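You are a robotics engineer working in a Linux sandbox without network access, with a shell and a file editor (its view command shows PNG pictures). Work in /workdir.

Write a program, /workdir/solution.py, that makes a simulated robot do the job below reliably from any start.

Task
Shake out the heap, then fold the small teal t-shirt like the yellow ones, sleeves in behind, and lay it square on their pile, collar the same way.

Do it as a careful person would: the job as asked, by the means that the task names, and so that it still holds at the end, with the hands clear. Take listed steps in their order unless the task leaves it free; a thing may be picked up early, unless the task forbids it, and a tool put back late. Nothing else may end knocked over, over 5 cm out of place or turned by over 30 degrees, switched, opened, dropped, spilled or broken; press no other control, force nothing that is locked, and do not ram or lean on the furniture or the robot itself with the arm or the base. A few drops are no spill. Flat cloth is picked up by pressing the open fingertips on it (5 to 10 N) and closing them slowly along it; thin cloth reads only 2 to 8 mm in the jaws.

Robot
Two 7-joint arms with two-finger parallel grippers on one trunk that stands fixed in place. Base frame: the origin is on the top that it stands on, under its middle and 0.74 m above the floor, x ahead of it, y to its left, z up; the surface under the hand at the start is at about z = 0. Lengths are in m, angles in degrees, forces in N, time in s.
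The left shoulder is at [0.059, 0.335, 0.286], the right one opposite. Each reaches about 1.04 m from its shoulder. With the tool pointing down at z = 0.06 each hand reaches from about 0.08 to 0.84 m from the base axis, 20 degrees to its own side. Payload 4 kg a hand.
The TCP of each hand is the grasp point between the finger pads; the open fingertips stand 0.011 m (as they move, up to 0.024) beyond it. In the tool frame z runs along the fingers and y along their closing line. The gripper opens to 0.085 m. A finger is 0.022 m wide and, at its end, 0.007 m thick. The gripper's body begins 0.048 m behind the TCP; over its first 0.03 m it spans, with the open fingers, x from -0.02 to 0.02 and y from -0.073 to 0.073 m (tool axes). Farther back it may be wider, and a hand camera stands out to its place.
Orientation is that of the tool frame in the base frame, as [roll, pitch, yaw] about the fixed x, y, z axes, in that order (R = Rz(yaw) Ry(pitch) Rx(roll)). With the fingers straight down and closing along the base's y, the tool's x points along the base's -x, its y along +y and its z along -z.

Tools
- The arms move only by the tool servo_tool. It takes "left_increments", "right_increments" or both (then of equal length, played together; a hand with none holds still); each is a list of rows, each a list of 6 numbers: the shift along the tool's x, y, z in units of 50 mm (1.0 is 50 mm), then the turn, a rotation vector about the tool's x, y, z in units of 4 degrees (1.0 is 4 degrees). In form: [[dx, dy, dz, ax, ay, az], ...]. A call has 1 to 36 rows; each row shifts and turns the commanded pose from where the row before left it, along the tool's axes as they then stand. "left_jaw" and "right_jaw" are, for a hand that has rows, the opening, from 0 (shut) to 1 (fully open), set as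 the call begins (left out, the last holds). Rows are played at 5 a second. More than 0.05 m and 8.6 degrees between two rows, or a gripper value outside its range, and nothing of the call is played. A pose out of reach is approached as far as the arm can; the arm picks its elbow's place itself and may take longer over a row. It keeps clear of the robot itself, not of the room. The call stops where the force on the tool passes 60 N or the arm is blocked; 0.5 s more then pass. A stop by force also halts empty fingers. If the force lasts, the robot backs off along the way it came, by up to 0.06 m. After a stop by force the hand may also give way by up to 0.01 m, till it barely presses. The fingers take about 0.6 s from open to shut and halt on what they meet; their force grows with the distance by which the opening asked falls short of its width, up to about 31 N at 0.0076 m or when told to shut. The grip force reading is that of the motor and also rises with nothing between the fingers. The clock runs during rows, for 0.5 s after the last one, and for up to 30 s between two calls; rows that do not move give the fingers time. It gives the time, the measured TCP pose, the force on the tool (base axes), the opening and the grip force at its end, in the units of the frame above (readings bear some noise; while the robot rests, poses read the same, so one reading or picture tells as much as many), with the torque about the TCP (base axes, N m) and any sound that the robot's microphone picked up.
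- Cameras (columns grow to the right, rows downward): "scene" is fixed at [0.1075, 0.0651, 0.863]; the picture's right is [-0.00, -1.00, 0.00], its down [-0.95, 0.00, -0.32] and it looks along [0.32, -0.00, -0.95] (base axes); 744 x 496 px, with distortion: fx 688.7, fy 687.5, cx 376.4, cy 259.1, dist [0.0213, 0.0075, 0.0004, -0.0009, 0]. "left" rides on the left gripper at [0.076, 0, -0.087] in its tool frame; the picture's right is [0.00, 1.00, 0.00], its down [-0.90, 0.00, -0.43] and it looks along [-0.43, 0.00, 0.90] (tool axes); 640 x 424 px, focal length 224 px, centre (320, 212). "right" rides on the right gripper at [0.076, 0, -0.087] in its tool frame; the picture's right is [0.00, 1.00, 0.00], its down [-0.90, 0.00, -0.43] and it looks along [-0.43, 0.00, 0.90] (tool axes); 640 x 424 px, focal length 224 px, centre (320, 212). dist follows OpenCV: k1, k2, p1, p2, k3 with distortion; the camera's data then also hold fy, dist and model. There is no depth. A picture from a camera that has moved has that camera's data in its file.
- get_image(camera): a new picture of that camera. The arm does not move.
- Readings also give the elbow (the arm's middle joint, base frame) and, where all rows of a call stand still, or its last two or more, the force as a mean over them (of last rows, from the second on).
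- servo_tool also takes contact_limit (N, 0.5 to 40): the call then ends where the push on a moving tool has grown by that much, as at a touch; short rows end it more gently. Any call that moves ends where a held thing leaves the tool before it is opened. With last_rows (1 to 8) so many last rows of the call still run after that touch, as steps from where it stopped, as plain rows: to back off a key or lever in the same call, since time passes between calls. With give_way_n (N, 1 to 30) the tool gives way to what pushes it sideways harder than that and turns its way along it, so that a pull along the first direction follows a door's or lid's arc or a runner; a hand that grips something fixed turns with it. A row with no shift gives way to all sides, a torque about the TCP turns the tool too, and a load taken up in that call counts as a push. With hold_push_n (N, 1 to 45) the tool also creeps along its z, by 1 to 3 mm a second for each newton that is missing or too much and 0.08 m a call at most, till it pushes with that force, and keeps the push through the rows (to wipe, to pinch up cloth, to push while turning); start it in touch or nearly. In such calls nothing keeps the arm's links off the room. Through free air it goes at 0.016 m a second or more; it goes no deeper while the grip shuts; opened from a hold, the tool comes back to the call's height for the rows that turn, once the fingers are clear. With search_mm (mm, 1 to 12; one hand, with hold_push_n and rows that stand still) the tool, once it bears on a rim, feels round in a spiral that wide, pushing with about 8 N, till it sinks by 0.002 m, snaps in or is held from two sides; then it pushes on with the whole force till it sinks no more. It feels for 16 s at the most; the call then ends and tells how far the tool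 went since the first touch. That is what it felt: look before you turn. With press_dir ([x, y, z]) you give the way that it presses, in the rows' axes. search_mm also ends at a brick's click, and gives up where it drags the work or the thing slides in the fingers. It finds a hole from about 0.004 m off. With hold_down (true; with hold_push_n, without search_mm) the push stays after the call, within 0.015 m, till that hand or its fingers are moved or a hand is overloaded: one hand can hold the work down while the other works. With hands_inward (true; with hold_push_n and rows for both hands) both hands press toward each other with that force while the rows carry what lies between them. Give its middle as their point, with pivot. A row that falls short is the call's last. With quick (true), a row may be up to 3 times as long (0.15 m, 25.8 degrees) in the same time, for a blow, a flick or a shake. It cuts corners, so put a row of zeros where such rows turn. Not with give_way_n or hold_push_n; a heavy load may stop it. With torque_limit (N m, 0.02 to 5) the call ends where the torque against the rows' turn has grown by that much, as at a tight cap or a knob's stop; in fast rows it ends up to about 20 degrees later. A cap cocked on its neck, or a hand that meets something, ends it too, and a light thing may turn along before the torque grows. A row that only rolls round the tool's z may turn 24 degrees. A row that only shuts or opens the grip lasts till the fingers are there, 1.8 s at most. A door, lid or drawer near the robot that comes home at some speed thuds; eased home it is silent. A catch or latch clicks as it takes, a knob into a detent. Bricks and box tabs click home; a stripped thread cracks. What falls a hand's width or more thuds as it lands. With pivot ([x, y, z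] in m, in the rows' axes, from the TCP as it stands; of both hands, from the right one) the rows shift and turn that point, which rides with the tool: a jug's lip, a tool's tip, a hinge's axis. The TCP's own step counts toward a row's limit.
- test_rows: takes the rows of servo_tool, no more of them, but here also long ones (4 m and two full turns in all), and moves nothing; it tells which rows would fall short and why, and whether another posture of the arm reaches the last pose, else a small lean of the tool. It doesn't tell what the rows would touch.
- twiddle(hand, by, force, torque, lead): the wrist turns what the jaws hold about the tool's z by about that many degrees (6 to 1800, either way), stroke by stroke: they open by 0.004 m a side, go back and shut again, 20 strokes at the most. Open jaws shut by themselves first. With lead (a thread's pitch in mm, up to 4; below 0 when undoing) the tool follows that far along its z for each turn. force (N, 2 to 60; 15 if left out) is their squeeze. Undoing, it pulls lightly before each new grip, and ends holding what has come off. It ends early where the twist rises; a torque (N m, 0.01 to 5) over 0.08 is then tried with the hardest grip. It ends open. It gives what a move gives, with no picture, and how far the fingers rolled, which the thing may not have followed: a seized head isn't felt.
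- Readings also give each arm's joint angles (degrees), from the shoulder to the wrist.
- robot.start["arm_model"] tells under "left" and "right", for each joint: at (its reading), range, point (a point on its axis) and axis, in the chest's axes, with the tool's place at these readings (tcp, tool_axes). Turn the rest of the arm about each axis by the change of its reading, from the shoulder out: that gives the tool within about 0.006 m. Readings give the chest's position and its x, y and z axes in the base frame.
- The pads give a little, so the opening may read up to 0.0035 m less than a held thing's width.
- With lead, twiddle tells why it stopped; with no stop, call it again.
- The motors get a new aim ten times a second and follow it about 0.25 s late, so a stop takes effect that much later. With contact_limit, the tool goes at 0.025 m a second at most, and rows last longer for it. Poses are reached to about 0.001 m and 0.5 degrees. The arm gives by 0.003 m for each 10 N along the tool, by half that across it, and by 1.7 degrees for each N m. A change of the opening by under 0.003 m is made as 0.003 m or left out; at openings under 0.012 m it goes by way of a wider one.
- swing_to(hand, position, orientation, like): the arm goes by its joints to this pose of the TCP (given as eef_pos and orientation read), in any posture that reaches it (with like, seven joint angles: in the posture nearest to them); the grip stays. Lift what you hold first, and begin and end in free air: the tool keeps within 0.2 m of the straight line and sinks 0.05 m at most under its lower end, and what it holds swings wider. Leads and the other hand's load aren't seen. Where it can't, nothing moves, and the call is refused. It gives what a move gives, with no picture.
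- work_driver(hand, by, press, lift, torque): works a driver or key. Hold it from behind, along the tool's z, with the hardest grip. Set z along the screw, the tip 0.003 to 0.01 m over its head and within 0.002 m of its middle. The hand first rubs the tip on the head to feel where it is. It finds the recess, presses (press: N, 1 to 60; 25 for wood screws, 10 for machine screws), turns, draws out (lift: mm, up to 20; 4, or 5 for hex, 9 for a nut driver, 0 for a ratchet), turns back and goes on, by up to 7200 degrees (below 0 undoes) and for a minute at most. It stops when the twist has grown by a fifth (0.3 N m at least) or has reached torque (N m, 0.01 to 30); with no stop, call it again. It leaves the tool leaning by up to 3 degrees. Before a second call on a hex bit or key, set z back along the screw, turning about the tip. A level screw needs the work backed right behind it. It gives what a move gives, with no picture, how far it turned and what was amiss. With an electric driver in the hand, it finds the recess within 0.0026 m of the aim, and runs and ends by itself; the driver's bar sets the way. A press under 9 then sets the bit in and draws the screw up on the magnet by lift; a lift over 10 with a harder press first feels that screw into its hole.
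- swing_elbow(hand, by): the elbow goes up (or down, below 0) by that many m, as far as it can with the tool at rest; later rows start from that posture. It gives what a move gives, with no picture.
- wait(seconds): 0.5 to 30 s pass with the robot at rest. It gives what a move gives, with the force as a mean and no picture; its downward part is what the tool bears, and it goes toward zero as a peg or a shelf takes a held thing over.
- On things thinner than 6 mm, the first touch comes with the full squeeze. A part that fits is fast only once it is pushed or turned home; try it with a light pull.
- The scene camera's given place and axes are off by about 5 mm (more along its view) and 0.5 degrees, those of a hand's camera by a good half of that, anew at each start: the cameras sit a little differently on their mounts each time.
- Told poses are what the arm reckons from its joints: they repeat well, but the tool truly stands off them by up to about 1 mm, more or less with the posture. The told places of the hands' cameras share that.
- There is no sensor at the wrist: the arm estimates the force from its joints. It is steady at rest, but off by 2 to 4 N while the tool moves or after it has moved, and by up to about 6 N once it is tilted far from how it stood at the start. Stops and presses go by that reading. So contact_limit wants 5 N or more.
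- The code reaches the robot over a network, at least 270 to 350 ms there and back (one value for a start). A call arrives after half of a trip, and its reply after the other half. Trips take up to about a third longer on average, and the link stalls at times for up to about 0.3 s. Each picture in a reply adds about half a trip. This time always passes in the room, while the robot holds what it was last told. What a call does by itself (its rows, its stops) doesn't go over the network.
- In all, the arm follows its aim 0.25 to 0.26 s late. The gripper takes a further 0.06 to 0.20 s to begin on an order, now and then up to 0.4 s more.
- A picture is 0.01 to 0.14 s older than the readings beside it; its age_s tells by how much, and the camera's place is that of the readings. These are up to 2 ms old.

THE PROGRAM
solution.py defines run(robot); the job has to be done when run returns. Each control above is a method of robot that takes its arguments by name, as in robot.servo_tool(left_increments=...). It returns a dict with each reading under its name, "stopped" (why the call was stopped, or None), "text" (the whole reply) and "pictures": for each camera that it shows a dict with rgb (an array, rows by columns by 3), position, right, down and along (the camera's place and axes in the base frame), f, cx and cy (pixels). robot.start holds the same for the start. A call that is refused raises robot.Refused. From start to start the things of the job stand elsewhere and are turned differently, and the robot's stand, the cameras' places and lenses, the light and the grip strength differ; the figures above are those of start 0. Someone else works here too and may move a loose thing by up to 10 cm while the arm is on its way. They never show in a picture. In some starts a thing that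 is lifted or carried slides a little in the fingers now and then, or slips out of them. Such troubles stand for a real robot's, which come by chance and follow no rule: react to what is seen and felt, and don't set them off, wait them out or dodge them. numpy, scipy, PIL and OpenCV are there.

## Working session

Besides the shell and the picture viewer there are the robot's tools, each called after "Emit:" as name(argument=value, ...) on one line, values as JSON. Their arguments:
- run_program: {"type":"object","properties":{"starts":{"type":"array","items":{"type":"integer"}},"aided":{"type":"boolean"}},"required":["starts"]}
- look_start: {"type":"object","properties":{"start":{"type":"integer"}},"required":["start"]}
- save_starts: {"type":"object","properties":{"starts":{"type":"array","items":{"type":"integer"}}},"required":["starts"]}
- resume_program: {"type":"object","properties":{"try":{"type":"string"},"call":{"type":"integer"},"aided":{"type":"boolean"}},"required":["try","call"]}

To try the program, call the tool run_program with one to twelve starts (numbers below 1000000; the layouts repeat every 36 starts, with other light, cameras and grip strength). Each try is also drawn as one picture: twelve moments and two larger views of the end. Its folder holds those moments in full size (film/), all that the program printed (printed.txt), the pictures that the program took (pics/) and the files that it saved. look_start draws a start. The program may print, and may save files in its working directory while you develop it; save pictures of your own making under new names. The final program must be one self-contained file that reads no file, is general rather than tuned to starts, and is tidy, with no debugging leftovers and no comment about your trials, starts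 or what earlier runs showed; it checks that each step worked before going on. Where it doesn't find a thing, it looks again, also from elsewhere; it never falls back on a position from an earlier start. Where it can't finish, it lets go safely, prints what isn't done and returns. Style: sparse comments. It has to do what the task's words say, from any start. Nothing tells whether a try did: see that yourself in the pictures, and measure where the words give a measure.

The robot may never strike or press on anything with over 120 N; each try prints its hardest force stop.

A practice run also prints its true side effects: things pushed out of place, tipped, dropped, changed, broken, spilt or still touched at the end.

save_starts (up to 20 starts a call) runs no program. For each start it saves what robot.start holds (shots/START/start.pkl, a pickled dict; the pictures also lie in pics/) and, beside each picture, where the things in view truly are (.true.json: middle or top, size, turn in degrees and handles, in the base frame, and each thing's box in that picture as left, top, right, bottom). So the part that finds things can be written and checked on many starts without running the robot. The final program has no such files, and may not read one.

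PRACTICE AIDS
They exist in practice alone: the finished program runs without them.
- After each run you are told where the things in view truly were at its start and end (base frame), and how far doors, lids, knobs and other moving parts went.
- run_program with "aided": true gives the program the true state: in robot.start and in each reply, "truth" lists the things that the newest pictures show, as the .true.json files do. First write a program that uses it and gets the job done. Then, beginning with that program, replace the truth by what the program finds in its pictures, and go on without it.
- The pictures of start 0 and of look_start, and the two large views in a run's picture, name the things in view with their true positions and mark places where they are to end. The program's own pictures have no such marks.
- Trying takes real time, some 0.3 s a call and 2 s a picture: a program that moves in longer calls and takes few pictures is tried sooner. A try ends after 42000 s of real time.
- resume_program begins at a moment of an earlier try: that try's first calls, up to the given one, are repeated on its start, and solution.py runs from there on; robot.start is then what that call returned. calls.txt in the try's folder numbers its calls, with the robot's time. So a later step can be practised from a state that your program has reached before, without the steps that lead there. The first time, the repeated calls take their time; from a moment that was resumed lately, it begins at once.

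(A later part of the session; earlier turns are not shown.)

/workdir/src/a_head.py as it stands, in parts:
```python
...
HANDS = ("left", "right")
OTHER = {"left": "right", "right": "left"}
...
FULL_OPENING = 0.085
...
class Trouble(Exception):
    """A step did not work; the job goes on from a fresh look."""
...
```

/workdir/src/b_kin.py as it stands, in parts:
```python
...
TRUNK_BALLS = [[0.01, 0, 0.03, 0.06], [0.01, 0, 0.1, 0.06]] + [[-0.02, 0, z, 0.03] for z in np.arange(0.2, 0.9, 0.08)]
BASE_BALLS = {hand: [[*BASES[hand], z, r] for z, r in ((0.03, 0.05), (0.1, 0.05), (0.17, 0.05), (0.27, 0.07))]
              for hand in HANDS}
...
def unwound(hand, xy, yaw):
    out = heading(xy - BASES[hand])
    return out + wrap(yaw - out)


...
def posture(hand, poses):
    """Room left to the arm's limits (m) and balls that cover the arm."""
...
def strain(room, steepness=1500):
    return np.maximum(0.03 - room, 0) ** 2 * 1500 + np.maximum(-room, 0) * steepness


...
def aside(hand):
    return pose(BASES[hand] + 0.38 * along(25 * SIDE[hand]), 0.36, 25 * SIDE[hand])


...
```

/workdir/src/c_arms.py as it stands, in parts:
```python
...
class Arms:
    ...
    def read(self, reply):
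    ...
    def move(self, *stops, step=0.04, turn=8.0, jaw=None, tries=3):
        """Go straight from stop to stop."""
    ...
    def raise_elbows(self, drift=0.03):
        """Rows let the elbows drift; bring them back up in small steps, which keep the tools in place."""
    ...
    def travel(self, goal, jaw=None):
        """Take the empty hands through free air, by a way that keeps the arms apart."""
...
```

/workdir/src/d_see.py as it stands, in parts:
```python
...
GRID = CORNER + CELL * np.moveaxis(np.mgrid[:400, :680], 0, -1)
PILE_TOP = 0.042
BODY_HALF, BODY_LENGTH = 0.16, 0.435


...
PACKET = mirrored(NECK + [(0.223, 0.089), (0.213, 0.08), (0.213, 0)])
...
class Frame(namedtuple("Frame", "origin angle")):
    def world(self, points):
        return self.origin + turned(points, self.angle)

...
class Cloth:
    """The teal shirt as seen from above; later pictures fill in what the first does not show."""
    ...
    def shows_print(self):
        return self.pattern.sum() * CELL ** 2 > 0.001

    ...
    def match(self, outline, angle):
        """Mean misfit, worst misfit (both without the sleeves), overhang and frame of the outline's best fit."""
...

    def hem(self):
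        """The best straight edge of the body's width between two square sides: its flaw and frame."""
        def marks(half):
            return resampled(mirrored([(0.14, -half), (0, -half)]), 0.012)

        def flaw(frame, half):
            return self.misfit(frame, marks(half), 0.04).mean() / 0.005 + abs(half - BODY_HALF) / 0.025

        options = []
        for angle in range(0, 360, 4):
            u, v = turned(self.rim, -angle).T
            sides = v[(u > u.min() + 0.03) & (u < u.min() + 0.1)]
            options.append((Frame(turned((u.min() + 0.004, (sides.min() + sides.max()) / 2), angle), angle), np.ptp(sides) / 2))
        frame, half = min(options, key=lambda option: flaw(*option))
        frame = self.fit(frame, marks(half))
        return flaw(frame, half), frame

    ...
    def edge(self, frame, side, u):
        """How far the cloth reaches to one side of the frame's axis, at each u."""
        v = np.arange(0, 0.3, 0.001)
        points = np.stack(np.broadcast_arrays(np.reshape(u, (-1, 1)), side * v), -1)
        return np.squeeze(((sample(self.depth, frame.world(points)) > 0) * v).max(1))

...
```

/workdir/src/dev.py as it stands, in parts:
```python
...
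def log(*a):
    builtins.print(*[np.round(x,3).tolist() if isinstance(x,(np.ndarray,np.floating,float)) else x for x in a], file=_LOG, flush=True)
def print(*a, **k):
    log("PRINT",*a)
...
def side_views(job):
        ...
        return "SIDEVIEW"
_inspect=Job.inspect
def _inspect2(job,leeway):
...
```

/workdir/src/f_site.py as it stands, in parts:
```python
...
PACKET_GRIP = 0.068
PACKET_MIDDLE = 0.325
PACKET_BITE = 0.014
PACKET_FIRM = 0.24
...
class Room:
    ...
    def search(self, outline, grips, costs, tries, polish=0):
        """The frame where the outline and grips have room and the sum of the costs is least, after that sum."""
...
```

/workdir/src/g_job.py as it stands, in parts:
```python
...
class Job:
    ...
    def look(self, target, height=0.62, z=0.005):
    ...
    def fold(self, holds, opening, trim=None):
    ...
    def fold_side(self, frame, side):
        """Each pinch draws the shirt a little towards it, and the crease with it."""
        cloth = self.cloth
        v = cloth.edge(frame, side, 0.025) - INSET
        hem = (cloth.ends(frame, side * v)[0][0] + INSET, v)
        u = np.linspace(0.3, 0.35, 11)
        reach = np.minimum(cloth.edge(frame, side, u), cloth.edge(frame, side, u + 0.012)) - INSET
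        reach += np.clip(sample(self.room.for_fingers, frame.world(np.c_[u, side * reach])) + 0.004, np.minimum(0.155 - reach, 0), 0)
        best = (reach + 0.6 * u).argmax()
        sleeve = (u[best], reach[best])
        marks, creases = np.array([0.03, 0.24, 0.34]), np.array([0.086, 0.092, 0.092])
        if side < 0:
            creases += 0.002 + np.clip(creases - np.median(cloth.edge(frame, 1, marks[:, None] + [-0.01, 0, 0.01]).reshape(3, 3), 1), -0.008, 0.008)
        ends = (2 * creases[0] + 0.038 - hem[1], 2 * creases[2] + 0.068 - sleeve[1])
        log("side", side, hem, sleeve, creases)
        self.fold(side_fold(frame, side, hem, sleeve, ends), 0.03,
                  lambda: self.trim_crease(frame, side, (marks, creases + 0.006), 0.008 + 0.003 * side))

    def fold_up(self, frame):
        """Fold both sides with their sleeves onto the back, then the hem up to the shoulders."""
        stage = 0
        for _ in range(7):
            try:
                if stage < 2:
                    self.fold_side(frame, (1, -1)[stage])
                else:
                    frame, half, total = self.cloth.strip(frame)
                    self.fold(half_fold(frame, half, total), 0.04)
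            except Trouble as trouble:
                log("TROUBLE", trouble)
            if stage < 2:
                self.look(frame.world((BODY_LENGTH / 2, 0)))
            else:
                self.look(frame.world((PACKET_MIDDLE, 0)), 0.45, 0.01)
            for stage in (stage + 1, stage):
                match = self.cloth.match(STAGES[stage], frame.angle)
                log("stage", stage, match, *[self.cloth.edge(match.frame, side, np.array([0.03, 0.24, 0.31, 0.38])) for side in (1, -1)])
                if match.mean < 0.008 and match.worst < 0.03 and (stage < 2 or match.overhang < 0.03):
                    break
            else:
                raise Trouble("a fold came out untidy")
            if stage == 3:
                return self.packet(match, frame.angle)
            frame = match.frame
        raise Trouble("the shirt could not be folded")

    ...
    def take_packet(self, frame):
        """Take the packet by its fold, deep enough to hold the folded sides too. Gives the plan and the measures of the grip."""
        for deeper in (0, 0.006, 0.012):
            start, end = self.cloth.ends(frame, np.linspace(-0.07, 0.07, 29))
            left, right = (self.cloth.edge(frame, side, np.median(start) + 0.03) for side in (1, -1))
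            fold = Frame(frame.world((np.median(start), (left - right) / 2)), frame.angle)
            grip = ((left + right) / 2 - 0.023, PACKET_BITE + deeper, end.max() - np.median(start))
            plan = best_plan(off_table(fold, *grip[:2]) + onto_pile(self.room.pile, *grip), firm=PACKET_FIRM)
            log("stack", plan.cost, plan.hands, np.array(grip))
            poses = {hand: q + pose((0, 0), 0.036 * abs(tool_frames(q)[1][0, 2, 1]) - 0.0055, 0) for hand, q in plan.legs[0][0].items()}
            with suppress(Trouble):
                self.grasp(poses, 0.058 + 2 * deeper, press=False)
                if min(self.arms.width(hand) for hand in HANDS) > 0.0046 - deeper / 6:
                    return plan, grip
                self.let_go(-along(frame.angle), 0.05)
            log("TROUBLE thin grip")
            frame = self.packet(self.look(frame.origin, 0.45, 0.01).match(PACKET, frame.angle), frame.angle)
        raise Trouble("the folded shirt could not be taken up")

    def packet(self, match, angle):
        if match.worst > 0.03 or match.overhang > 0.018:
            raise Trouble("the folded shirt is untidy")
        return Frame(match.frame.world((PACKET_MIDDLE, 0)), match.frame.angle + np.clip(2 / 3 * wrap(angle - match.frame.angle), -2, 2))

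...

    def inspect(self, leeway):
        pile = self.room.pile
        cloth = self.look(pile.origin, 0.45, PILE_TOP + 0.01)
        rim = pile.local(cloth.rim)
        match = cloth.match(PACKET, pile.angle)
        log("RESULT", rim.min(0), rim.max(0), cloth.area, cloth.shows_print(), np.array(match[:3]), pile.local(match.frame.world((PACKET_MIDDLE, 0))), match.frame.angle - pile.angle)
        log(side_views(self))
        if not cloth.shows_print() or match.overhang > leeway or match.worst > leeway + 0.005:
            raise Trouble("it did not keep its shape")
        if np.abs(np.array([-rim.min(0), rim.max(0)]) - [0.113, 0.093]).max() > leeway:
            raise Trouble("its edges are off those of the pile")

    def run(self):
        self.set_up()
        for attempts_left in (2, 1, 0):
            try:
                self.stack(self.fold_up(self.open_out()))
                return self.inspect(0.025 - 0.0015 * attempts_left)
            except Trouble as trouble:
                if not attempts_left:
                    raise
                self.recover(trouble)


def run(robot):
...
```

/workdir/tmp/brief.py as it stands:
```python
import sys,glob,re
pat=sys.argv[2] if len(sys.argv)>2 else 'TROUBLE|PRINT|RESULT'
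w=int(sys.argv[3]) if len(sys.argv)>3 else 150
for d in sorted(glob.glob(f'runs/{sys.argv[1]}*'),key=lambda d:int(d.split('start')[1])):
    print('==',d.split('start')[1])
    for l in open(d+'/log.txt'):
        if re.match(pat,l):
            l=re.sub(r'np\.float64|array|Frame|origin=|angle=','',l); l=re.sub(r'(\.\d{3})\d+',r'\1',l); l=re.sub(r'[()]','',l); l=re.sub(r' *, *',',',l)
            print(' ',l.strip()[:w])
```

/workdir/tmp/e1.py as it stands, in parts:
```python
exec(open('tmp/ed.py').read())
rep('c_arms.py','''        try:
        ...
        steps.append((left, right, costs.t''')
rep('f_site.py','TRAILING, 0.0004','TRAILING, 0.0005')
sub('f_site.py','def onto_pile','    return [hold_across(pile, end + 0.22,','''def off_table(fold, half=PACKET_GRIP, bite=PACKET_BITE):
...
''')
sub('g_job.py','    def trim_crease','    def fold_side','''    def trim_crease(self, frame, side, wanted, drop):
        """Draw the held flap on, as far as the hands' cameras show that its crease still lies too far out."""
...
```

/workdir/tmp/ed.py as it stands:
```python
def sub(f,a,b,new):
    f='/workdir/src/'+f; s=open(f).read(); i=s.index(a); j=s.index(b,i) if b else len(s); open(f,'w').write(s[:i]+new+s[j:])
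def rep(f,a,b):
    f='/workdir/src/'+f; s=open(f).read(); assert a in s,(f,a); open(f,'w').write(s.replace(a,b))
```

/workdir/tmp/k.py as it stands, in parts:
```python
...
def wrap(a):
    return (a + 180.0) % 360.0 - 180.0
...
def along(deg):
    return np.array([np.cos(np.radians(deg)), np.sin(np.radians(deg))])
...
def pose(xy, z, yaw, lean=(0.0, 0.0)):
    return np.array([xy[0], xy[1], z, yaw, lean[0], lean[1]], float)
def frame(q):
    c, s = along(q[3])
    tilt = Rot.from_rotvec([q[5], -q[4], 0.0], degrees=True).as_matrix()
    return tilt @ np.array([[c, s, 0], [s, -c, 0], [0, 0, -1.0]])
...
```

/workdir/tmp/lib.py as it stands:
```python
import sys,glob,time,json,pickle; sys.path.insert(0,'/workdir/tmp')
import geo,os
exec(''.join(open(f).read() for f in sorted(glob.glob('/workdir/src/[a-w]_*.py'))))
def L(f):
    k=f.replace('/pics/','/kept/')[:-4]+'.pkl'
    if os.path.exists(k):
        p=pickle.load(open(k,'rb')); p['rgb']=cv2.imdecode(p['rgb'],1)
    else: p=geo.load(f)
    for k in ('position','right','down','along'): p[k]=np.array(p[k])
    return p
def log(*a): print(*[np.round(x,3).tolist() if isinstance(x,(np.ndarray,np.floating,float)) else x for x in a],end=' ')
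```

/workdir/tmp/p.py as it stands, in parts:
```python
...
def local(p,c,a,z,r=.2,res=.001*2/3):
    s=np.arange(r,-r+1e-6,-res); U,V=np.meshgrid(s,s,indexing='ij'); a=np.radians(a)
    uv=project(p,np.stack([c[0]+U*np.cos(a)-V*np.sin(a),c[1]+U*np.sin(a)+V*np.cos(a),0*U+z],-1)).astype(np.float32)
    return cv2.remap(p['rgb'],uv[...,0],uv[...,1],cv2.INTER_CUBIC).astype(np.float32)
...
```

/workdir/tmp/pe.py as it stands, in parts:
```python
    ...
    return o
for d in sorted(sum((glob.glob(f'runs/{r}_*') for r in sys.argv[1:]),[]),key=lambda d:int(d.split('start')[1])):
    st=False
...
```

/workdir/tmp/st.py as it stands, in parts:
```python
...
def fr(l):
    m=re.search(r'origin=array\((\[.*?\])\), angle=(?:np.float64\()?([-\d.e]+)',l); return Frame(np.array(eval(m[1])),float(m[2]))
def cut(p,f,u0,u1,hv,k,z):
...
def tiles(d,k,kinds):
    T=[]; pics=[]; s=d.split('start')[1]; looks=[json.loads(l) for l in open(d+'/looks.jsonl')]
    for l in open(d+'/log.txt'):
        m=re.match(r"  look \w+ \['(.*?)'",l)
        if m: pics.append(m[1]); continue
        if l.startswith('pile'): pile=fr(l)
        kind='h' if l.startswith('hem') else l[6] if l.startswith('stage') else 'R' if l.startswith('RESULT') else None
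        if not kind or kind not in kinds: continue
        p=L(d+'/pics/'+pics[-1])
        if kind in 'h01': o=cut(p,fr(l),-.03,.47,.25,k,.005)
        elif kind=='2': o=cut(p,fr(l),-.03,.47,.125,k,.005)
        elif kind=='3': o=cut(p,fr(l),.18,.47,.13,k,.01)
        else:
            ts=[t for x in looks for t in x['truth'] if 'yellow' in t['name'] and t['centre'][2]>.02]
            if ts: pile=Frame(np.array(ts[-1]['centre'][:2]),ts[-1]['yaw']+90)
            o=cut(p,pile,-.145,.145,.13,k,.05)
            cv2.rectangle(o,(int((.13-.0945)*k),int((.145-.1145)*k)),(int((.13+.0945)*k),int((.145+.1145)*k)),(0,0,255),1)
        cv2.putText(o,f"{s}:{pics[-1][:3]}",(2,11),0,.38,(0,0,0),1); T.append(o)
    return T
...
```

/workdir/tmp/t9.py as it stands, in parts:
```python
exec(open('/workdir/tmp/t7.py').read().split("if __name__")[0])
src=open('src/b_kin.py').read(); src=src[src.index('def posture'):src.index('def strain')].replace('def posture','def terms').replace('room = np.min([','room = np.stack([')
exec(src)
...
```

```bash
cd /workdir; python tmp/brief.py 022 'TROUBLE|RESULT|PRINT|SMOOTH' 120; python tmp/pe.py 022; python - <<'E'
import glob,re
for d in sorted(glob.glob('/workdir/runs/022_*')):
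    o=[]
    for l in open(d+'/log.txt'):
        m=re.search(r'look.*, ([\d.]+), ([\d.]+)\)\]',l)
        if m: t=m[1],m[2]
        if l.startswith('RESULT'): o.append(t[1])
        if l.startswith('stage 3'): o.append('T'+t[1])
    print(d[-3:],*o,end=' | ')
E
python tmp/st.py 022 800 3R
```

```text
== 109
  RESULT [-0.112,-0.091] [0.116,0.106] 0.041 True [0.004,0.013,0.011] [0.006,0.011] 0.372
  SMOOTH 1 0.0 left
  RESULT [-0.115,-0.092] [0.116,0.106] 0.042 True [0.005,0.015,0.013] [0.004,0.01] 0.776
== 110
  RESULT [-0.127,-0.084] [0.102,0.096] 0.037 True [0.004,0.014,0.013] [-0.011,0.006] 3.772
  SMOOTH 0 0.0 left
  RESULT [-0.153,-0.111] [0.061,0.095] 0.035 True [0.007,0.023,0.016] [-0.042,-0.003] 0.132
== 111
  RESULT [-0.118,-0.097] [0.119,0.094] 0.04 True [0.004,0.015,0.013] [0.002,-0.001] -2.081
  SMOOTH 1 0.0 left
  RESULT [-0.12,-0.097] [0.119,0.094] 0.041 True [0.004,0.018,0.016] [-0.001,-0.002] -3.608
== 113
  TROUBLE a hand fell short of its aim
  RESULT [-0.121,-0.095] [0.103,0.088] 0.038 True [0.002,0.01,0.009] [-0.006,-0.003] -0.642
  SMOOTH 1 0.0 left
  RESULT [-0.121,-0.096] [0.103,0.09] 0.039 True [0.002,0.011,0.009] [-0.008,-0.002] -0.95
== 115
  RESULT [-0.122,-0.104] [0.105,0.092] 0.039 True [0.004,0.015,0.01] [-0.007,-0.0] -1.788
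  SMOOTH 1 0.0 left
  RESULT [-0.123,-0.104] [0.107,0.092] 0.039 True [0.004,0.015,0.013] [-0.01,-0.001] 1.319
== 119
  RESULT [-0.113,-0.087] [0.114,0.106] 0.04 True [0.004,0.011,0.01] [0.004,0.007] 2.081
  SMOOTH 1 0.0 right
  RESULT [-0.115,-0.087] [0.114,0.105] 0.041 True [0.004,0.011,0.01] [0.004,0.007] 2.294
== 120
  RESULT [-0.116,-0.094] [0.11,0.097] 0.039 True [0.002,0.013,0.01] [-0.002,0.001] 3.88
  SMOOTH 0 0.0 left
  RESULT [-0.142,-0.091] [0.073,0.108] 0.032 False [0.004,0.015,0.014] [-0.033,0.009] 7.935
== 127
  RESULT [-0.119,-0.096] [0.093,0.085] 0.035 True [0.004,0.011,0.005] [-0.009,-0.006] -0.171
  SMOOTH 1 0.0 left
  RESULT [-0.126,-0.097] [0.094,0.085] 0.037 True [0.002,0.009,0.008] [-0.011,-0.007] 0.086
== 135
  RESULT [-0.112,-0.099] [0.111,0.1] 0.041 True [0.004,0.013,0.011] [0.001,-0.003] -1.469
  SMOOTH 1 0.0 left
  RESULT [-0.113,-0.098] [0.111,0.101] 0.041 True [0.004,0.015,0.012] [0.001,-0.003] -2.562
== 138
  RESULT [-0.112,-0.099] [0.121,0.094] 0.041 True [0.004,0.018,0.016] [0.005,-0.0] -3.075
  SMOOTH 0 0.051 left
  RESULT [-0.125,-0.098] [0.107,0.095] 0.041 True [0.004,0.017,0.02] [-0.007,0.002] -0.746
== 139
  RESULT [-0.128,-0.105] [0.116,0.087] 0.043 True [0.007,0.029,0.028] [-0.014,-0.01] -3.034
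  TROUBLE it did not keep its shape
  RESULT [-0.119,-0.099] [0.104,0.095] 0.038 True [0.002,0.009,0.006] [-0.006,-0.005] -1.784
  SMOOTH 1 0.0 left
  RESULT [-0.124,-0.099] [0.104,0.095] 0.039 True [0.003,0.011,0.009] [-0.008,-0.005] -1.907
== 140
  RESULT [-0.119,-0.093] [0.096,0.091] 0.036 True [0.003,0.014,0.004] [-0.006,-0.001] -0.863
  SMOOTH 0 0.0 left
  RESULT [-0.142,-0.109] [0.083,0.09] 0.033 False [0.003,0.01,0.009] [-0.025,-0.008] -6.883
109 size  215 scoop   11   11 slant   19   10 end tilt  -16  -28 uv  -72   70  -69  -70 w   70   77 Fz    3    2 | u -112  116 v  -91  106 fit    6   11 0.37
110 size  215 scoop   18   18 slant   11   20 end tilt   20    8 uv  -85   63  -81  -61 w   72   77 Fz    2    0 | u -127  102 v  -84   96 fit  -11    6 3.77
111 size  221 scoop   18   18 slant   10   20 end tilt   20   -4 uv  -86   69  -80  -69 w   66   63 Fz    2    2 | u -118  119 v  -97   94 fit    2   -1 -2.0
113 size  219 scoop   10   10 slant   20   10 end tilt   20   20 uv  -84   68  -86  -66 w   67   73 Fz    1    4 | u -121  103 v  -95   88 fit   -6   -3 -0.6
115 size  216 scoop   18   19 slant    0   30 end tilt   20   20 uv  -86   65  -83  -65 w   72   60 Fz    3    1 | u -122  105 v -104   92 fit   -7    0 -1.7
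119 size  218 scoop   26   18 slant   10   20 end tilt   20   20 uv  -84   68  -86  -68 w   55   67 Fz    3   -1 | u -113  114 v  -87  106 fit    4    7 2.08
120 size  211 scoop   18   19 slant   20   20 end tilt   21    8 uv  -80   67  -78  -65 w   61   64 Fz    1    0 | u -116  110 v  -94   97 fit   -2    1 3.88
127 size  215 scoop   18   18 slant    1   20 end tilt   21    8 uv  -82   63  -80  -64 w   64   68 Fz   -1    0 | u -119   93 v  -96   85 fit   -9   -6 -0.1
135 size  213 scoop    9   10 slant   30    1 end tilt  -28    8 uv  -68   71  -80  -69 w   72   68 Fz    2    0 | u -112  111 v  -99  100 fit    1   -3 -1.4
138 size  220 scoop   10   10 slant   30    0 end tilt   -5   20 uv  -79   72  -86  -71 w   56   68 Fz    1    0 | u -112  121 v  -99   94 fit    5    0 -3.0
139 size  238 scoop    9   10 slant   30    1 end tilt  -16    8 uv  -86   69  -93  -69 w   65   71 Fz    2    0 | u -128  116 v -105   87 fit  -14  -10 -3.0
139 size  211 scoop   10   18 slant   29   10 end tilt  -16    9 uv  -71   70  -78  -69 w   77   77 Fz    4    2 | u -119  104 v  -99   95 fit   -6   -5 -1.7
140 size  213 scoop   11    9 slant   15   30 end tilt   20   20 uv  -82   71  -83  -70 w   60   64 Fz    2    1 | u -119   96 v  -93   91 fit   -6   -1 -0.8
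109 T0.04 0.086 0.081 | 110 T0.038 0.084 0.084 | 111 T0.043 0.081 0.074 | 113 T0.035 T0.038 0.076 0.073 | 115 T0.037 0.077 0.073 | 119 T0.044 0.08 0.077 | 120 T0.041 0.081 0.098 | 127 T0.044 0.087 0.077 | 135 T0.047 0.081 0.079 | 138 T0.041 0.075 0.076 | 139 T0.043 0.076 T0.038 0.081 0.078 | 140 T0.039 0.084 0.087 | 
```

View /workdir/tmp/a.jpg

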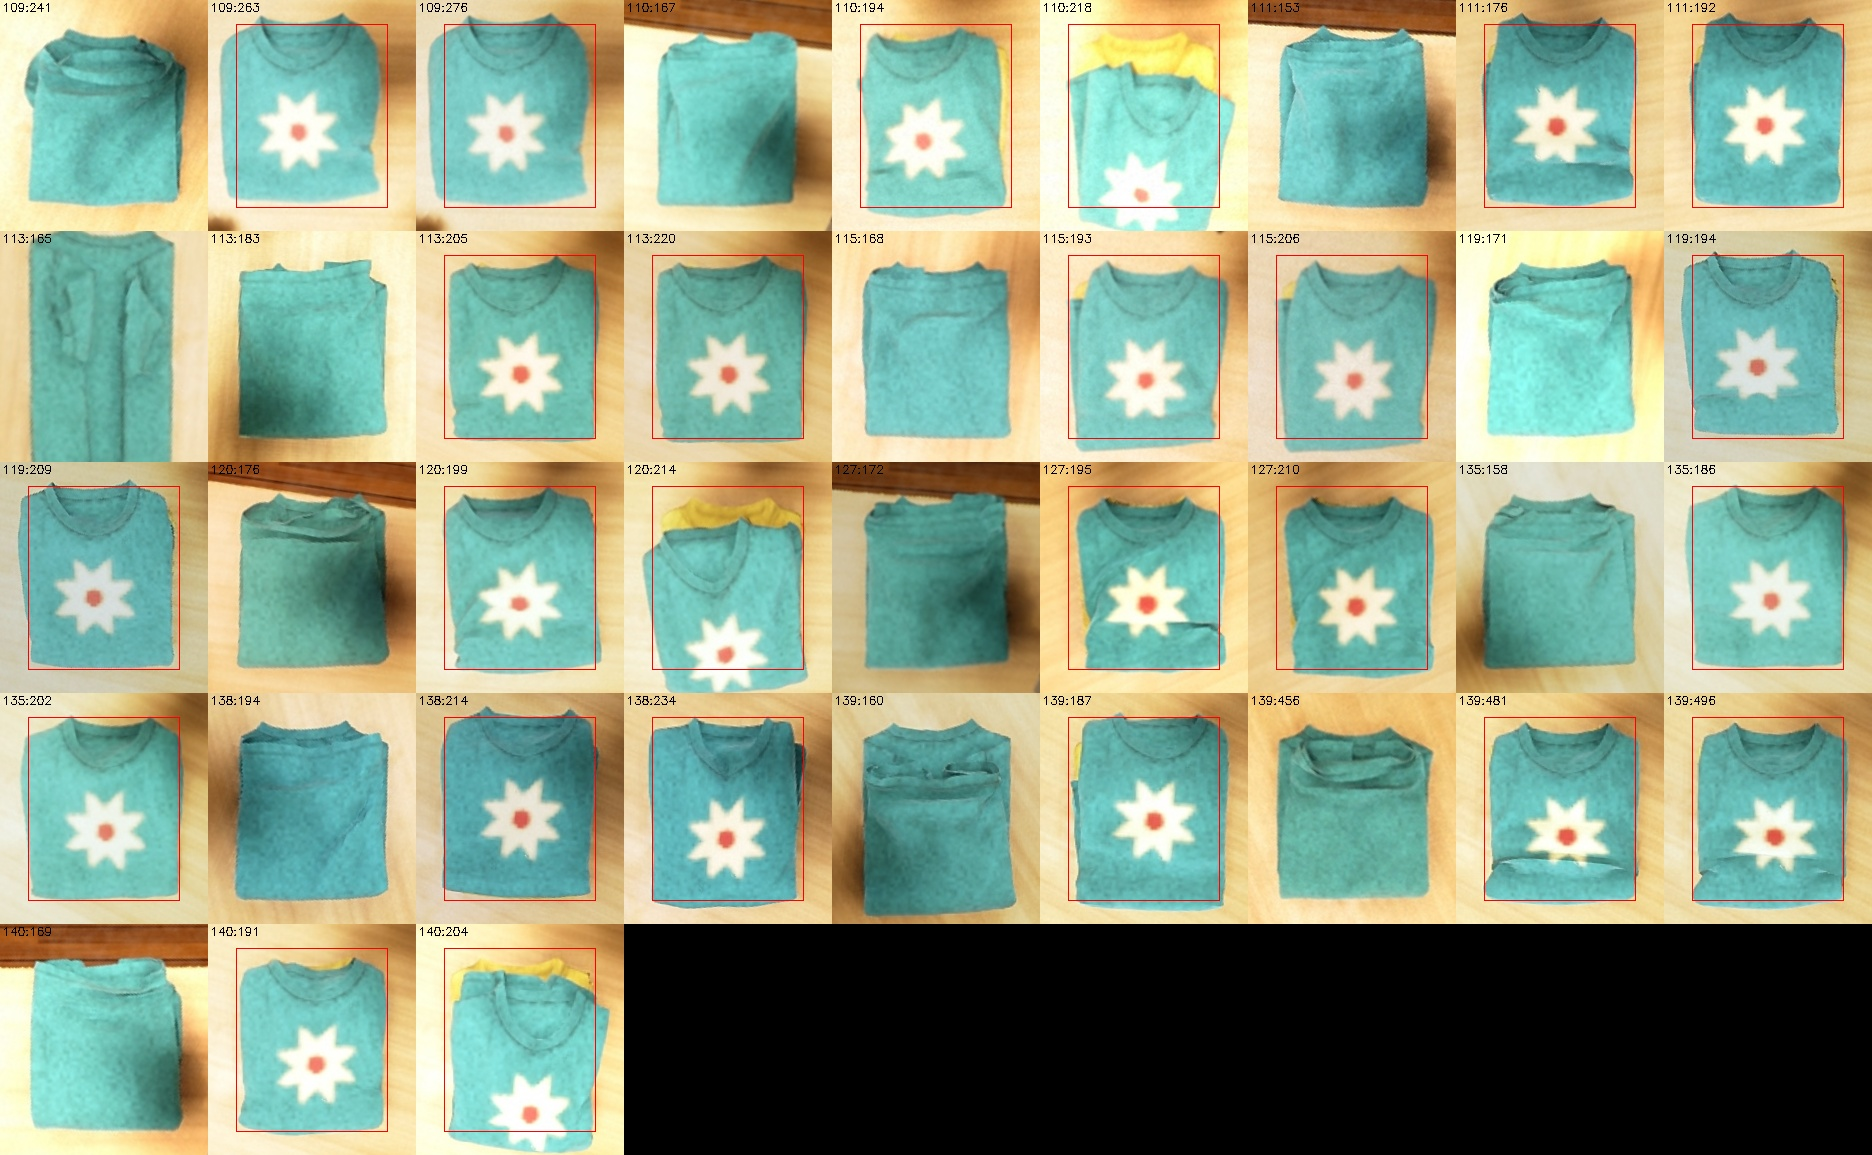

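```bash
cd /workdir && F='s/np.float64//g;s/Frame(origin=array//g;s/ g[0-9.]*//g;s/real [0-9]*//;s/\([0-9]\.[0-9][0-9][0-9]\)[0-9]*/\1/g'; grep -B9 TROUBLE runs/022_start113/log.txt | sed "$F" | cut -c1-320; echo; grep -A5 SMOOTH runs/022_start1{11,27}/log.txt -h | grep servo | sed "$F" | cut -c1-110
cat > tmp/ins.py <<'E'
__name__='x'
exec(open('tmp/st.py').read())
for d in sorted(sum((glob.glob(f'runs/{r}_*') for r in sys.argv[1:]),[]),key=lambda d:int(d.split('start')[1])):
    o=[]
    for l in open(d+'/log.txt'):
        m=re.match(r"  look \w+ \['(.*?)'",l)
        if m: pic=m[1]
        if l.startswith('pile'): P=fr(l)
        if l.startswith('RESULT') or l.startswith('stage 3'):
            R=l[0]=='R'; c=Cloth([L(d+'/pics/'+pic)],np.ones(GRID.shape[:2],bool),.055 if R else .01); f=c.match(PACKET,(P if R else fr(l)).angle).frame
            u=np.linspace(.25,.39,15); size=np.array([np.ptp(f.local(c.rim)[:,0]),np.median(c.edge(f,1,u)+c.edge(f,-1,u))])
            m=c.match(PACKET*size/np.ptp(PACKET,axis=0),f.angle); i=lambda x:np.round(np.array(x)*1e3).astype(int).tolist()
            o.append((l[0],i(size),i(m[:3]))+((i(m.frame.local(GRID[c.pattern].mean(0))[1]) if c.pattern.any() else '-',round(wrap(m.frame.angle-P.angle))) if R else ()))
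    print(d.split('start')[1],str(o).replace(',','').replace("'",''))
E
python tmp/ins.py 021 022;  python tmp/st.py 022 400 h12 109 138 139
```

```text
  elbow right [15.9, 18.5, 38.7, 132.0, -20.4, 65.1, -0.9] [15.9, 18.5, 38.7, 132.0, -20.4, 65.1, -0.9] 0.065
  servo 2   t 237.1   l:[0.112,-0.221,0.079][-39,0,0] F[-1.5,1.2,1.5] w0.040 r:[0.212,-0.305,0.059][-39,-24,19] F[1.7,1.8,1.7] w0.040 left hand out of reach, approached as far as the arm can: row 2 (row 2: the arm would meet the robot's body; short by 0.019 m and 0.0 degrees)
  elbow left [78.0, 44.7, -11.6, 79.7, 9.8, 56.3, -52.7] [78.0, 44.7, -11.6, 79.7, 9.8, 56.3, -52.7] 0.04
  elbow right [9.0, 31.3, 33.3, 136.0, -30.5, 52.6, 12.1] [-15.5, 28.6, 0.1, 135.2, -16.2, 45.5, -8.7] 0.005
  servo 1   t 242.0   l:[0.112,-0.221,0.079][-39,0,0] F[-1.5,0.9,1.7] w0.040 r:[0.212,-0.305,0.06][-39,-23,19] F[1.4,1.7,-0.8] w0.040 left hand out of reach, approached as far as the arm can: row 1 (row 1: the arm would meet the robot's body; short by 0.02 m and 0.0 degrees)
  elbow left [78.0, 44.7, -11.6, 79.8, 9.8, 56.3, -52.6] [84.2, 43.9, -0.5, 80.1, 0.4, 55.7, -45.6] 0.008
  servo 1   t 244.7   l:[0.112,-0.221,0.079][-39,0,0] F[-0.6,0.2,2.3] w0.040 r:[0.212,-0.305,0.061][-39,-23,19] F[1.8,2.8,-0.8] w0.040 left hand out of reach, approached as far as the arm can: row 1 (row 1: the arm would meet the robot's body; short by 0.019 m and 0.0 degrees)
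  servo 1 jaw 0.03 t 245.9   l:[0.112,-0.221,0.08][-39,0,0] F[-1.2,0.4,1.2] w0.029 r:[0.212,-0.305,0.061][-39,-23,19] F[1.9,2.8,-0.7] w0.030
  servo 2   t 247.0   l:[0.112,-0.221,0.095][-39,0,0] F[-0.9,0.3,0.9] w0.029 r:[0.213,-0.305,0.096][-39,-23,19] F[2.4,1.9,-1.6] w0.030 left hand out of reach, approached as far as the arm can: row 1 (row 1: the arm would meet the other arm; short by 0.009 m and 0.0 degrees)
TROUBLE a hand fell short of its aim

  servo 8 jaw 0.085 t 311.5   l:[0.52,0.166,0.139][-54,0,0] F[0.7,0.0,1.3] w0.085 r:[0.404,-0.491,0.36][-25,0,
  servo 10   t 319.0   l:[0.522,0.168,0.043][-54,0,0] F[-0.5,0.3,2.4] w0.085 r:[0.404,-0.491,0.36][-25,0,0] F[
  servo 33   t 326.4   l:[0.578,0.088,0.077][-54,0,0] F[0.5,0.2,-0.2] w0.085 r:[0.404,-0.491,0.36][-25,0,0] F[
  servo 2   t 327.6   l:[0.578,0.088,0.13][-54,0,0] F[0.4,0.5,-1.0] w0.085 r:[0.404,-0.491,0.36][-25,0,0] F[-0
  servo 16 jaw 0.085 t 340.9   l:[0.464,0.162,0.138][-68,0,0] F[-0.5,0.7,-1.1] w0.085 r:[0.404,-0.491,0.36][-2
  servo 9   t 345.4   l:[0.464,0.162,0.043][-68,0,0] F[-1.1,-0.3,3.1] w0.085 r:[0.404,-0.491,0.36][-25,0,0] F[
  servo 33   t 352.8   l:[0.499,0.07,0.078][-69,0,0] F[-1.1,-0.2,-1.2] w0.085 r:[0.404,-0.491,0.36][-25,0,0] F
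  servo 2   t 354.0   l:[0.5,0.07,0.131][-69,0,0] F[-0.7,-0.4,-1.0] w0.085 r:[0.404,-0.491,0.36][-25,0,0] F[2.
97 [(s [213 176] [2 10 9]) (R [227 175] [2 11 11] -1 3)]
98 [(s [218 175] [2 12 9]) (R [227 175] [3 13 12] -4 0)]
99 [(s [216 169] [2 12 12]) (R [223 165] [3 11 11] 9 -5)]
100 [(s [218 180] [2 15 14]) (R [220 176] [3 11 9] 2 1)]
101 [(s [216 169] [2 14 17]) (R [233 169] [3 10 13] 7 1)]
102 [(s [207 175] [2 9 8]) (R [212 175] [3 11 12] 6 -3)]
103 [(s [218 169] [3 12 10]) (R [228 172] [3 9 6] 0 -3)]
104 [(s [214 177] [2 13 11]) (R [216 177] [3 12 11] -3 -3)]
105 [(s [210 165] [3 12 10]) (R [217 169] [3 13 13] 7 2)]
106 [(s [211 167] [2 13 12]) (R [219 172] [3 15 16] 13 2)]
107 [(s [213 181] [2 10 9]) (R [226 181] [3 11 9] -14 -3)]
109 [(s [217 187] [3 12 7]) (R [226 190] [2 7 6] 1 0) (R [230 191] [2 7 4] 1 -1)]
110 [(s [215 171] [2 17 15]) (R [226 165] [3 9 12] 11 1) (R [215 181] [6 21 25] 0 -13)]
111 [(s [222 182] [2 9 10]) (R [231 180] [3 10 9] 4 -3) (R [233 182] [2 11 9] 4 -2)]
113 [(s [440 175] [3 20 21]) (s [219 180] [2 12 14]) (R [222 178] [2 8 9] 2 -1) (R [223 180] [2 9 9] 2 -1)]
115 [(s [214 178] [2 12 11]) (R [226 185] [4 16 6] 0 -1) (R [227 184] [4 15 6] 0 0)]
119 [(s [218 178] [2 11 9]) (R [227 183] [3 8 6] 4 1) (R [230 185] [2 7 6] 5 1)]
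120 [(s [211 177] [2 9 8]) (R [222 180] [2 12 10] 6 5) (R [210 185] [3 10 8] - 5)]
123 [(s [223 188] [4 15 7]) (R [215 194] [3 8 6] -1 -1) (s [223 171] [2 9 7]) (R [225 169] [2 11 10] 1 -1)]
127 [(s [216 173] [2 16 13]) (R [212 171] [3 11 10] 9 1) (R [217 172] [3 12 11] 6 1)]
135 [(s [214 186] [2 8 3]) (R [221 193] [2 7 6] -4 -1) (R [223 192] [2 8 6] -4 -1)]
138 [(s [219 184] [2 12 9]) (R [230 186] [2 12 9] -5 -3) (R [230 181] [3 13 14] -3 -2)]
139 [(s [241 181] [2 7 5]) (R [239 184] [3 12 9] -4 -3) (s [211 185] [2 9 6]) (R [220 178] [3 10 6] -4 -2) (R [225 181] [2 10 8] -3 -2)]
140 [(s [213 185] [3 15 14]) (R [213 175] [2 12 9] -5 -2) (R [217 181] [3 13 11] - -6)]
```

View /workdir/tmp/a.jpg

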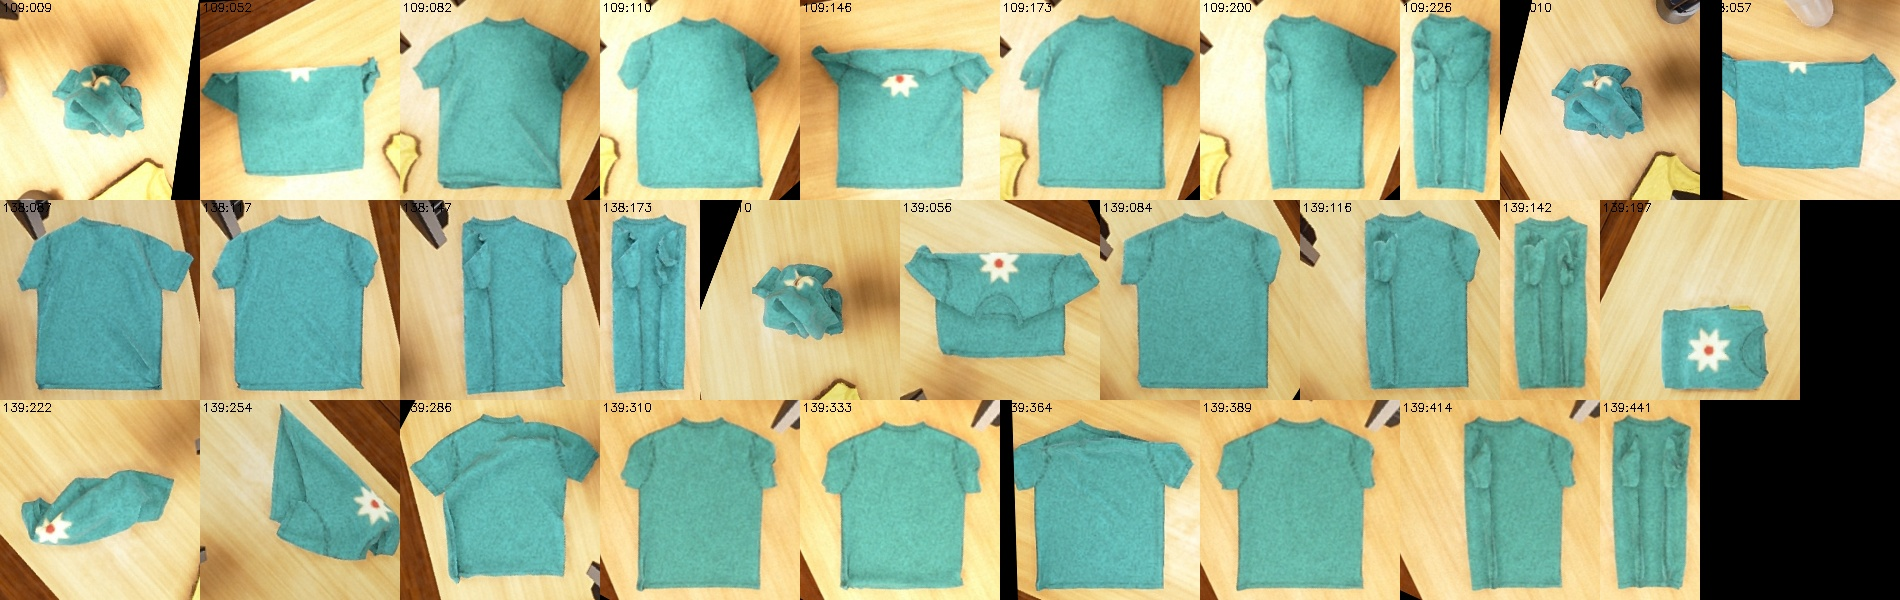

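```bash
cd /workdir && python - <<'E'
import glob,re
o=[]
for d in sorted(glob.glob('runs/02[012]_*')+glob.glob('runs/019_*')):
    r=[]
    for l in open(d+'/log.txt'):
        if l.startswith('hem') and float(l.split()[2])>.12:
            m=re.findall(r'float64\(([-\d.e]+)',l); r.append('%.1f/%.0f'%(float(m[0])*1e3,float(m[1])*1e3))
    o.append(d.split('start')[1]+':'+','.join(r))
print(*o)
exec(open('tmp/ed.py').read())
rep('b_kin.py','((0.03, 0.05), (0.1, 0.05), (0.17, 0.05), (0.27, 0.07))','((0.03, 0.056), (0.1, 0.056), (0.17, 0.054), (0.27, 0.07))')
rep('d_see.py','''    def hem(self):''','''    def packet(self, angle):
        """The match to a folded shirt of the cloth's own length and width, and that size."""
        frame, u = self.match(PACKET, angle).frame, np.linspace(0.25, 0.39, 15)
        size = np.array([np.ptp(frame.local(self.rim)[:, 0]), np.median(self.edge(frame, 1, u) + self.edge(frame, -1, u))])
        middle = np.array([PACKET_MIDDLE, 0])
        return self.match(middle + (PACKET - middle) * size / np.ptp(PACKET, axis=0), frame.angle), size

    def hem(self):''')
rep('f_site.py','PACKET_MIDDLE = 0.325\n','')
rep('d_see.py','BODY_HALF, BODY_LENGTH = 0.16, 0.435\n','PILE_BOX = np.array([[-0.116, -0.093], [0.109, 0.093]])\nBODY_HALF, BODY_LENGTH = 0.16, 0.435\nPACKET_MIDDLE = 0.325\n')
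rep('g_job.py','return self.packet(match, frame.angle)','return self.packet(frame.angle)')
rep('g_job.py','''            frame = self.packet(self.look(frame.origin, 0.45, 0.01).match(PACKET, frame.angle), frame.angle)''','''            self.look(frame.origin, 0.45, 0.01)
            frame = self.packet(frame.angle)''')
sub('g_job.py','    def packet(self, match','        return Frame(match.frame.world','''    def packet(self, angle):
        match, size = self.cloth.packet(angle)
        log("packet", size, np.array(match[:3]))
        if match.worst > 0.03 or match.overhang > 0.022 or np.abs(size + 0.005 - np.ptp(PILE_BOX, axis=0)).max() > 0.025:
            raise Trouble("the folded shirt is untidy")
''')
rep('g_job.py','np.array([0.086, 0.092, 0.092])','np.array([0.087, 0.0935, 0.0935])')
sub('g_job.py','    def inspect(','    def run(self)','''    def pat_flat(self):
        """Pat the shirt down with the open fingertips, from its middle to the fold."""
        pile, options = self.room.pile, []
        places = pile.world(list(product((0.02, -0.015, -0.045, -0.072, -0.098), (0.016, -0.016))))
        for hand, turn, tilt in product(HANDS, (0, 180), (0, 15, -15)):
            yaw, lean = unwound(hand, pile.origin, pile.angle + turn), tilt * along(pile.angle)
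            poses = [pose(place, PILE_TOP + z, yaw, lean) for place in places for z in (0.04, 0, 0, 0.04)]
            options.append((strain(posture(hand, poses)[0]).max() + abs(tilt) / 30, hand, poses))
        _, hand, poses = min(options, key=first)
        with suppress(Trouble):
            self.arms.travel({hand: poses[0] + pose((0, 0), 0.06, 0), OTHER[hand]: aside(OTHER[hand])}, FULL_OPENING)
            self.arms.raise_elbows()
            self.arms.move(*[{hand: q} for q in poses], step=0.012)

    def inspect(self, leeway):
        pile = self.room.pile
        cloth = self.look(pile.origin, 0.45, PILE_TOP + 0.012)
        match, rim = cloth.packet(pile.angle)[0], pile.local(cloth.rim)
        misses = np.array([rim.min(0), rim.max(0)]) - PILE_BOX
        log("RESULT", rim.min(0), rim.max(0), cloth.area, cloth.shows_print(), np.array(match[:3]), pile.local(match.frame.world((PACKET_MIDDLE, 0))), match.frame.angle - pile.angle)
        log(side_views(self))
        if not cloth.shows_print() or match.overhang > leeway - 0.004 or match.worst > leeway:
            raise Trouble("it did not keep its shape")
        if abs(match.frame.local(GRID[cloth.pattern].mean(0))[1]) > leeway - 0.004:
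            raise Trouble("its front is not in the middle")
        if np.abs([*misses, misses[1] - misses[0]]).max() > leeway or abs(wrap(match.frame.angle - pile.angle)) > 7:
            raise Trouble("its edges are off those of the pile")

''')
rep('g_job.py','''                return self.inspect(0.025 - 0.0015 * attempts_left)''','''                self.pat_flat()
                return self.inspect(0.025 - 0.002 * attempts_left)''')
sub('dev.py','_inspect=Job.inspect',None,'')
E
grep -n 'log(' src/[a-g]_*.py | cut -c1-110
```

```text
73:6.1/24,7.6/29,3.0/11,2.5/6 74:2.9/14 75:1.8/9 76:3.7/11 77:3.7/15 78:3.0/14 79:2.8/9 80:3.3/9 81:1.9/10 82:2.0/6 83:1.5/7 84:4.9/13,6.8/24,14.2/50,5.8/18 85:2.8/11 86:1.9/7 87:3.7/12,1.9/8 88:2.6/13 89:3.2/11 90:2.4/13 91:2.4/10 92:1.6/7,2.9/12 93:2.9/9 94:2.6/11,7.5/22,1.9/9 95:2.0/12,2.8/10 96:1.7/8 100:2.4/9 101:4.3/10,3.9/12 102:2.1/12 103:3.0/12 104:3.1/11,9.7/30,3.7/14 105:2.2/11 106:1.9/7 107:2.4/12 123:3.4/15,2.9/11 97:3.5/14 98:2.7/13 99:1.7/8 109:6.2/14,6.5/29,3.3/14 110:2.3/10 111:2.6/11 113:2.4/12 115:1.5/12 119:3.2/9 120:4.2/12,1.9/9 127:2.2/8 135:3.6/11 138:4.3/23,2.1/6 139:3.7/12,15.8/41,6.1/13,8.1/23,6.8/43,4.5/14 140:2.2/10
src/c_arms.py:94:                log("  elbow", hand, now, self.reply[hand + "_joint angles"], length(elbow[0]
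src/d_see.py:277:        log("face", top, sample(self.teal, chest).mean(), shoulders)
src/g_job.py:31:            log("pile", score, lead, pile)
src/g_job.py:43:        log("watch", score, stays[0], length(pile.origin - old.origin))
src/g_job.py:48:        log("TROUBLE pile moved", old, self.room.pile)
src/g_job.py:85:        log("still there", hand, wrong.sum() * CELL ** 2 * 1e4)
src/g_job.py:131:        log("carry", plan.cost)
src/g_job.py:136:        log("TROUBLE", trouble)
src/g_job.py:167:        log("lift", plan.cost, plan.hands)
src/g_job.py:209:        log("lay_out", cost, frame, hands, half)
src/g_job.py:264:            log("site", way, hands, cost, site, plan.cost)
src/g_job.py:280:            log("hem", flaw, self.cloth.area, flat, self.cloth.shows_print())
src/g_job.py:303:        log("fold", plan.cost, plan.hands, sample(self.room.for_fingers, np.array(holds[0][:2
src/g_job.py:332:                log("crease", side, gain, hand, frame.local(q[:2]), len(edge), edge.mean(0) i
src/g_job.py:354:        log("side", side, hem, sleeve, creases)
src/g_job.py:369:                log("TROUBLE", trouble)
src/g_job.py:376:                log("stage", stage, match, *[self.cloth.edge(match.frame, side, np.array([0.0
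src/g_job.py:396:            log("stack", plan.cost, plan.hands, np.array(grip))
src/g_job.py:403:            log("TROUBLE thin grip")
src/g_job.py:410:        log("packet", size, np.array(match[:3]))
src/g_job.py:444:        log("RESULT", rim.min(0), rim.max(0), cloth.area, cloth.shows_print(), np.array(match
src/g_job.py:445:        log(side_views(self))
```

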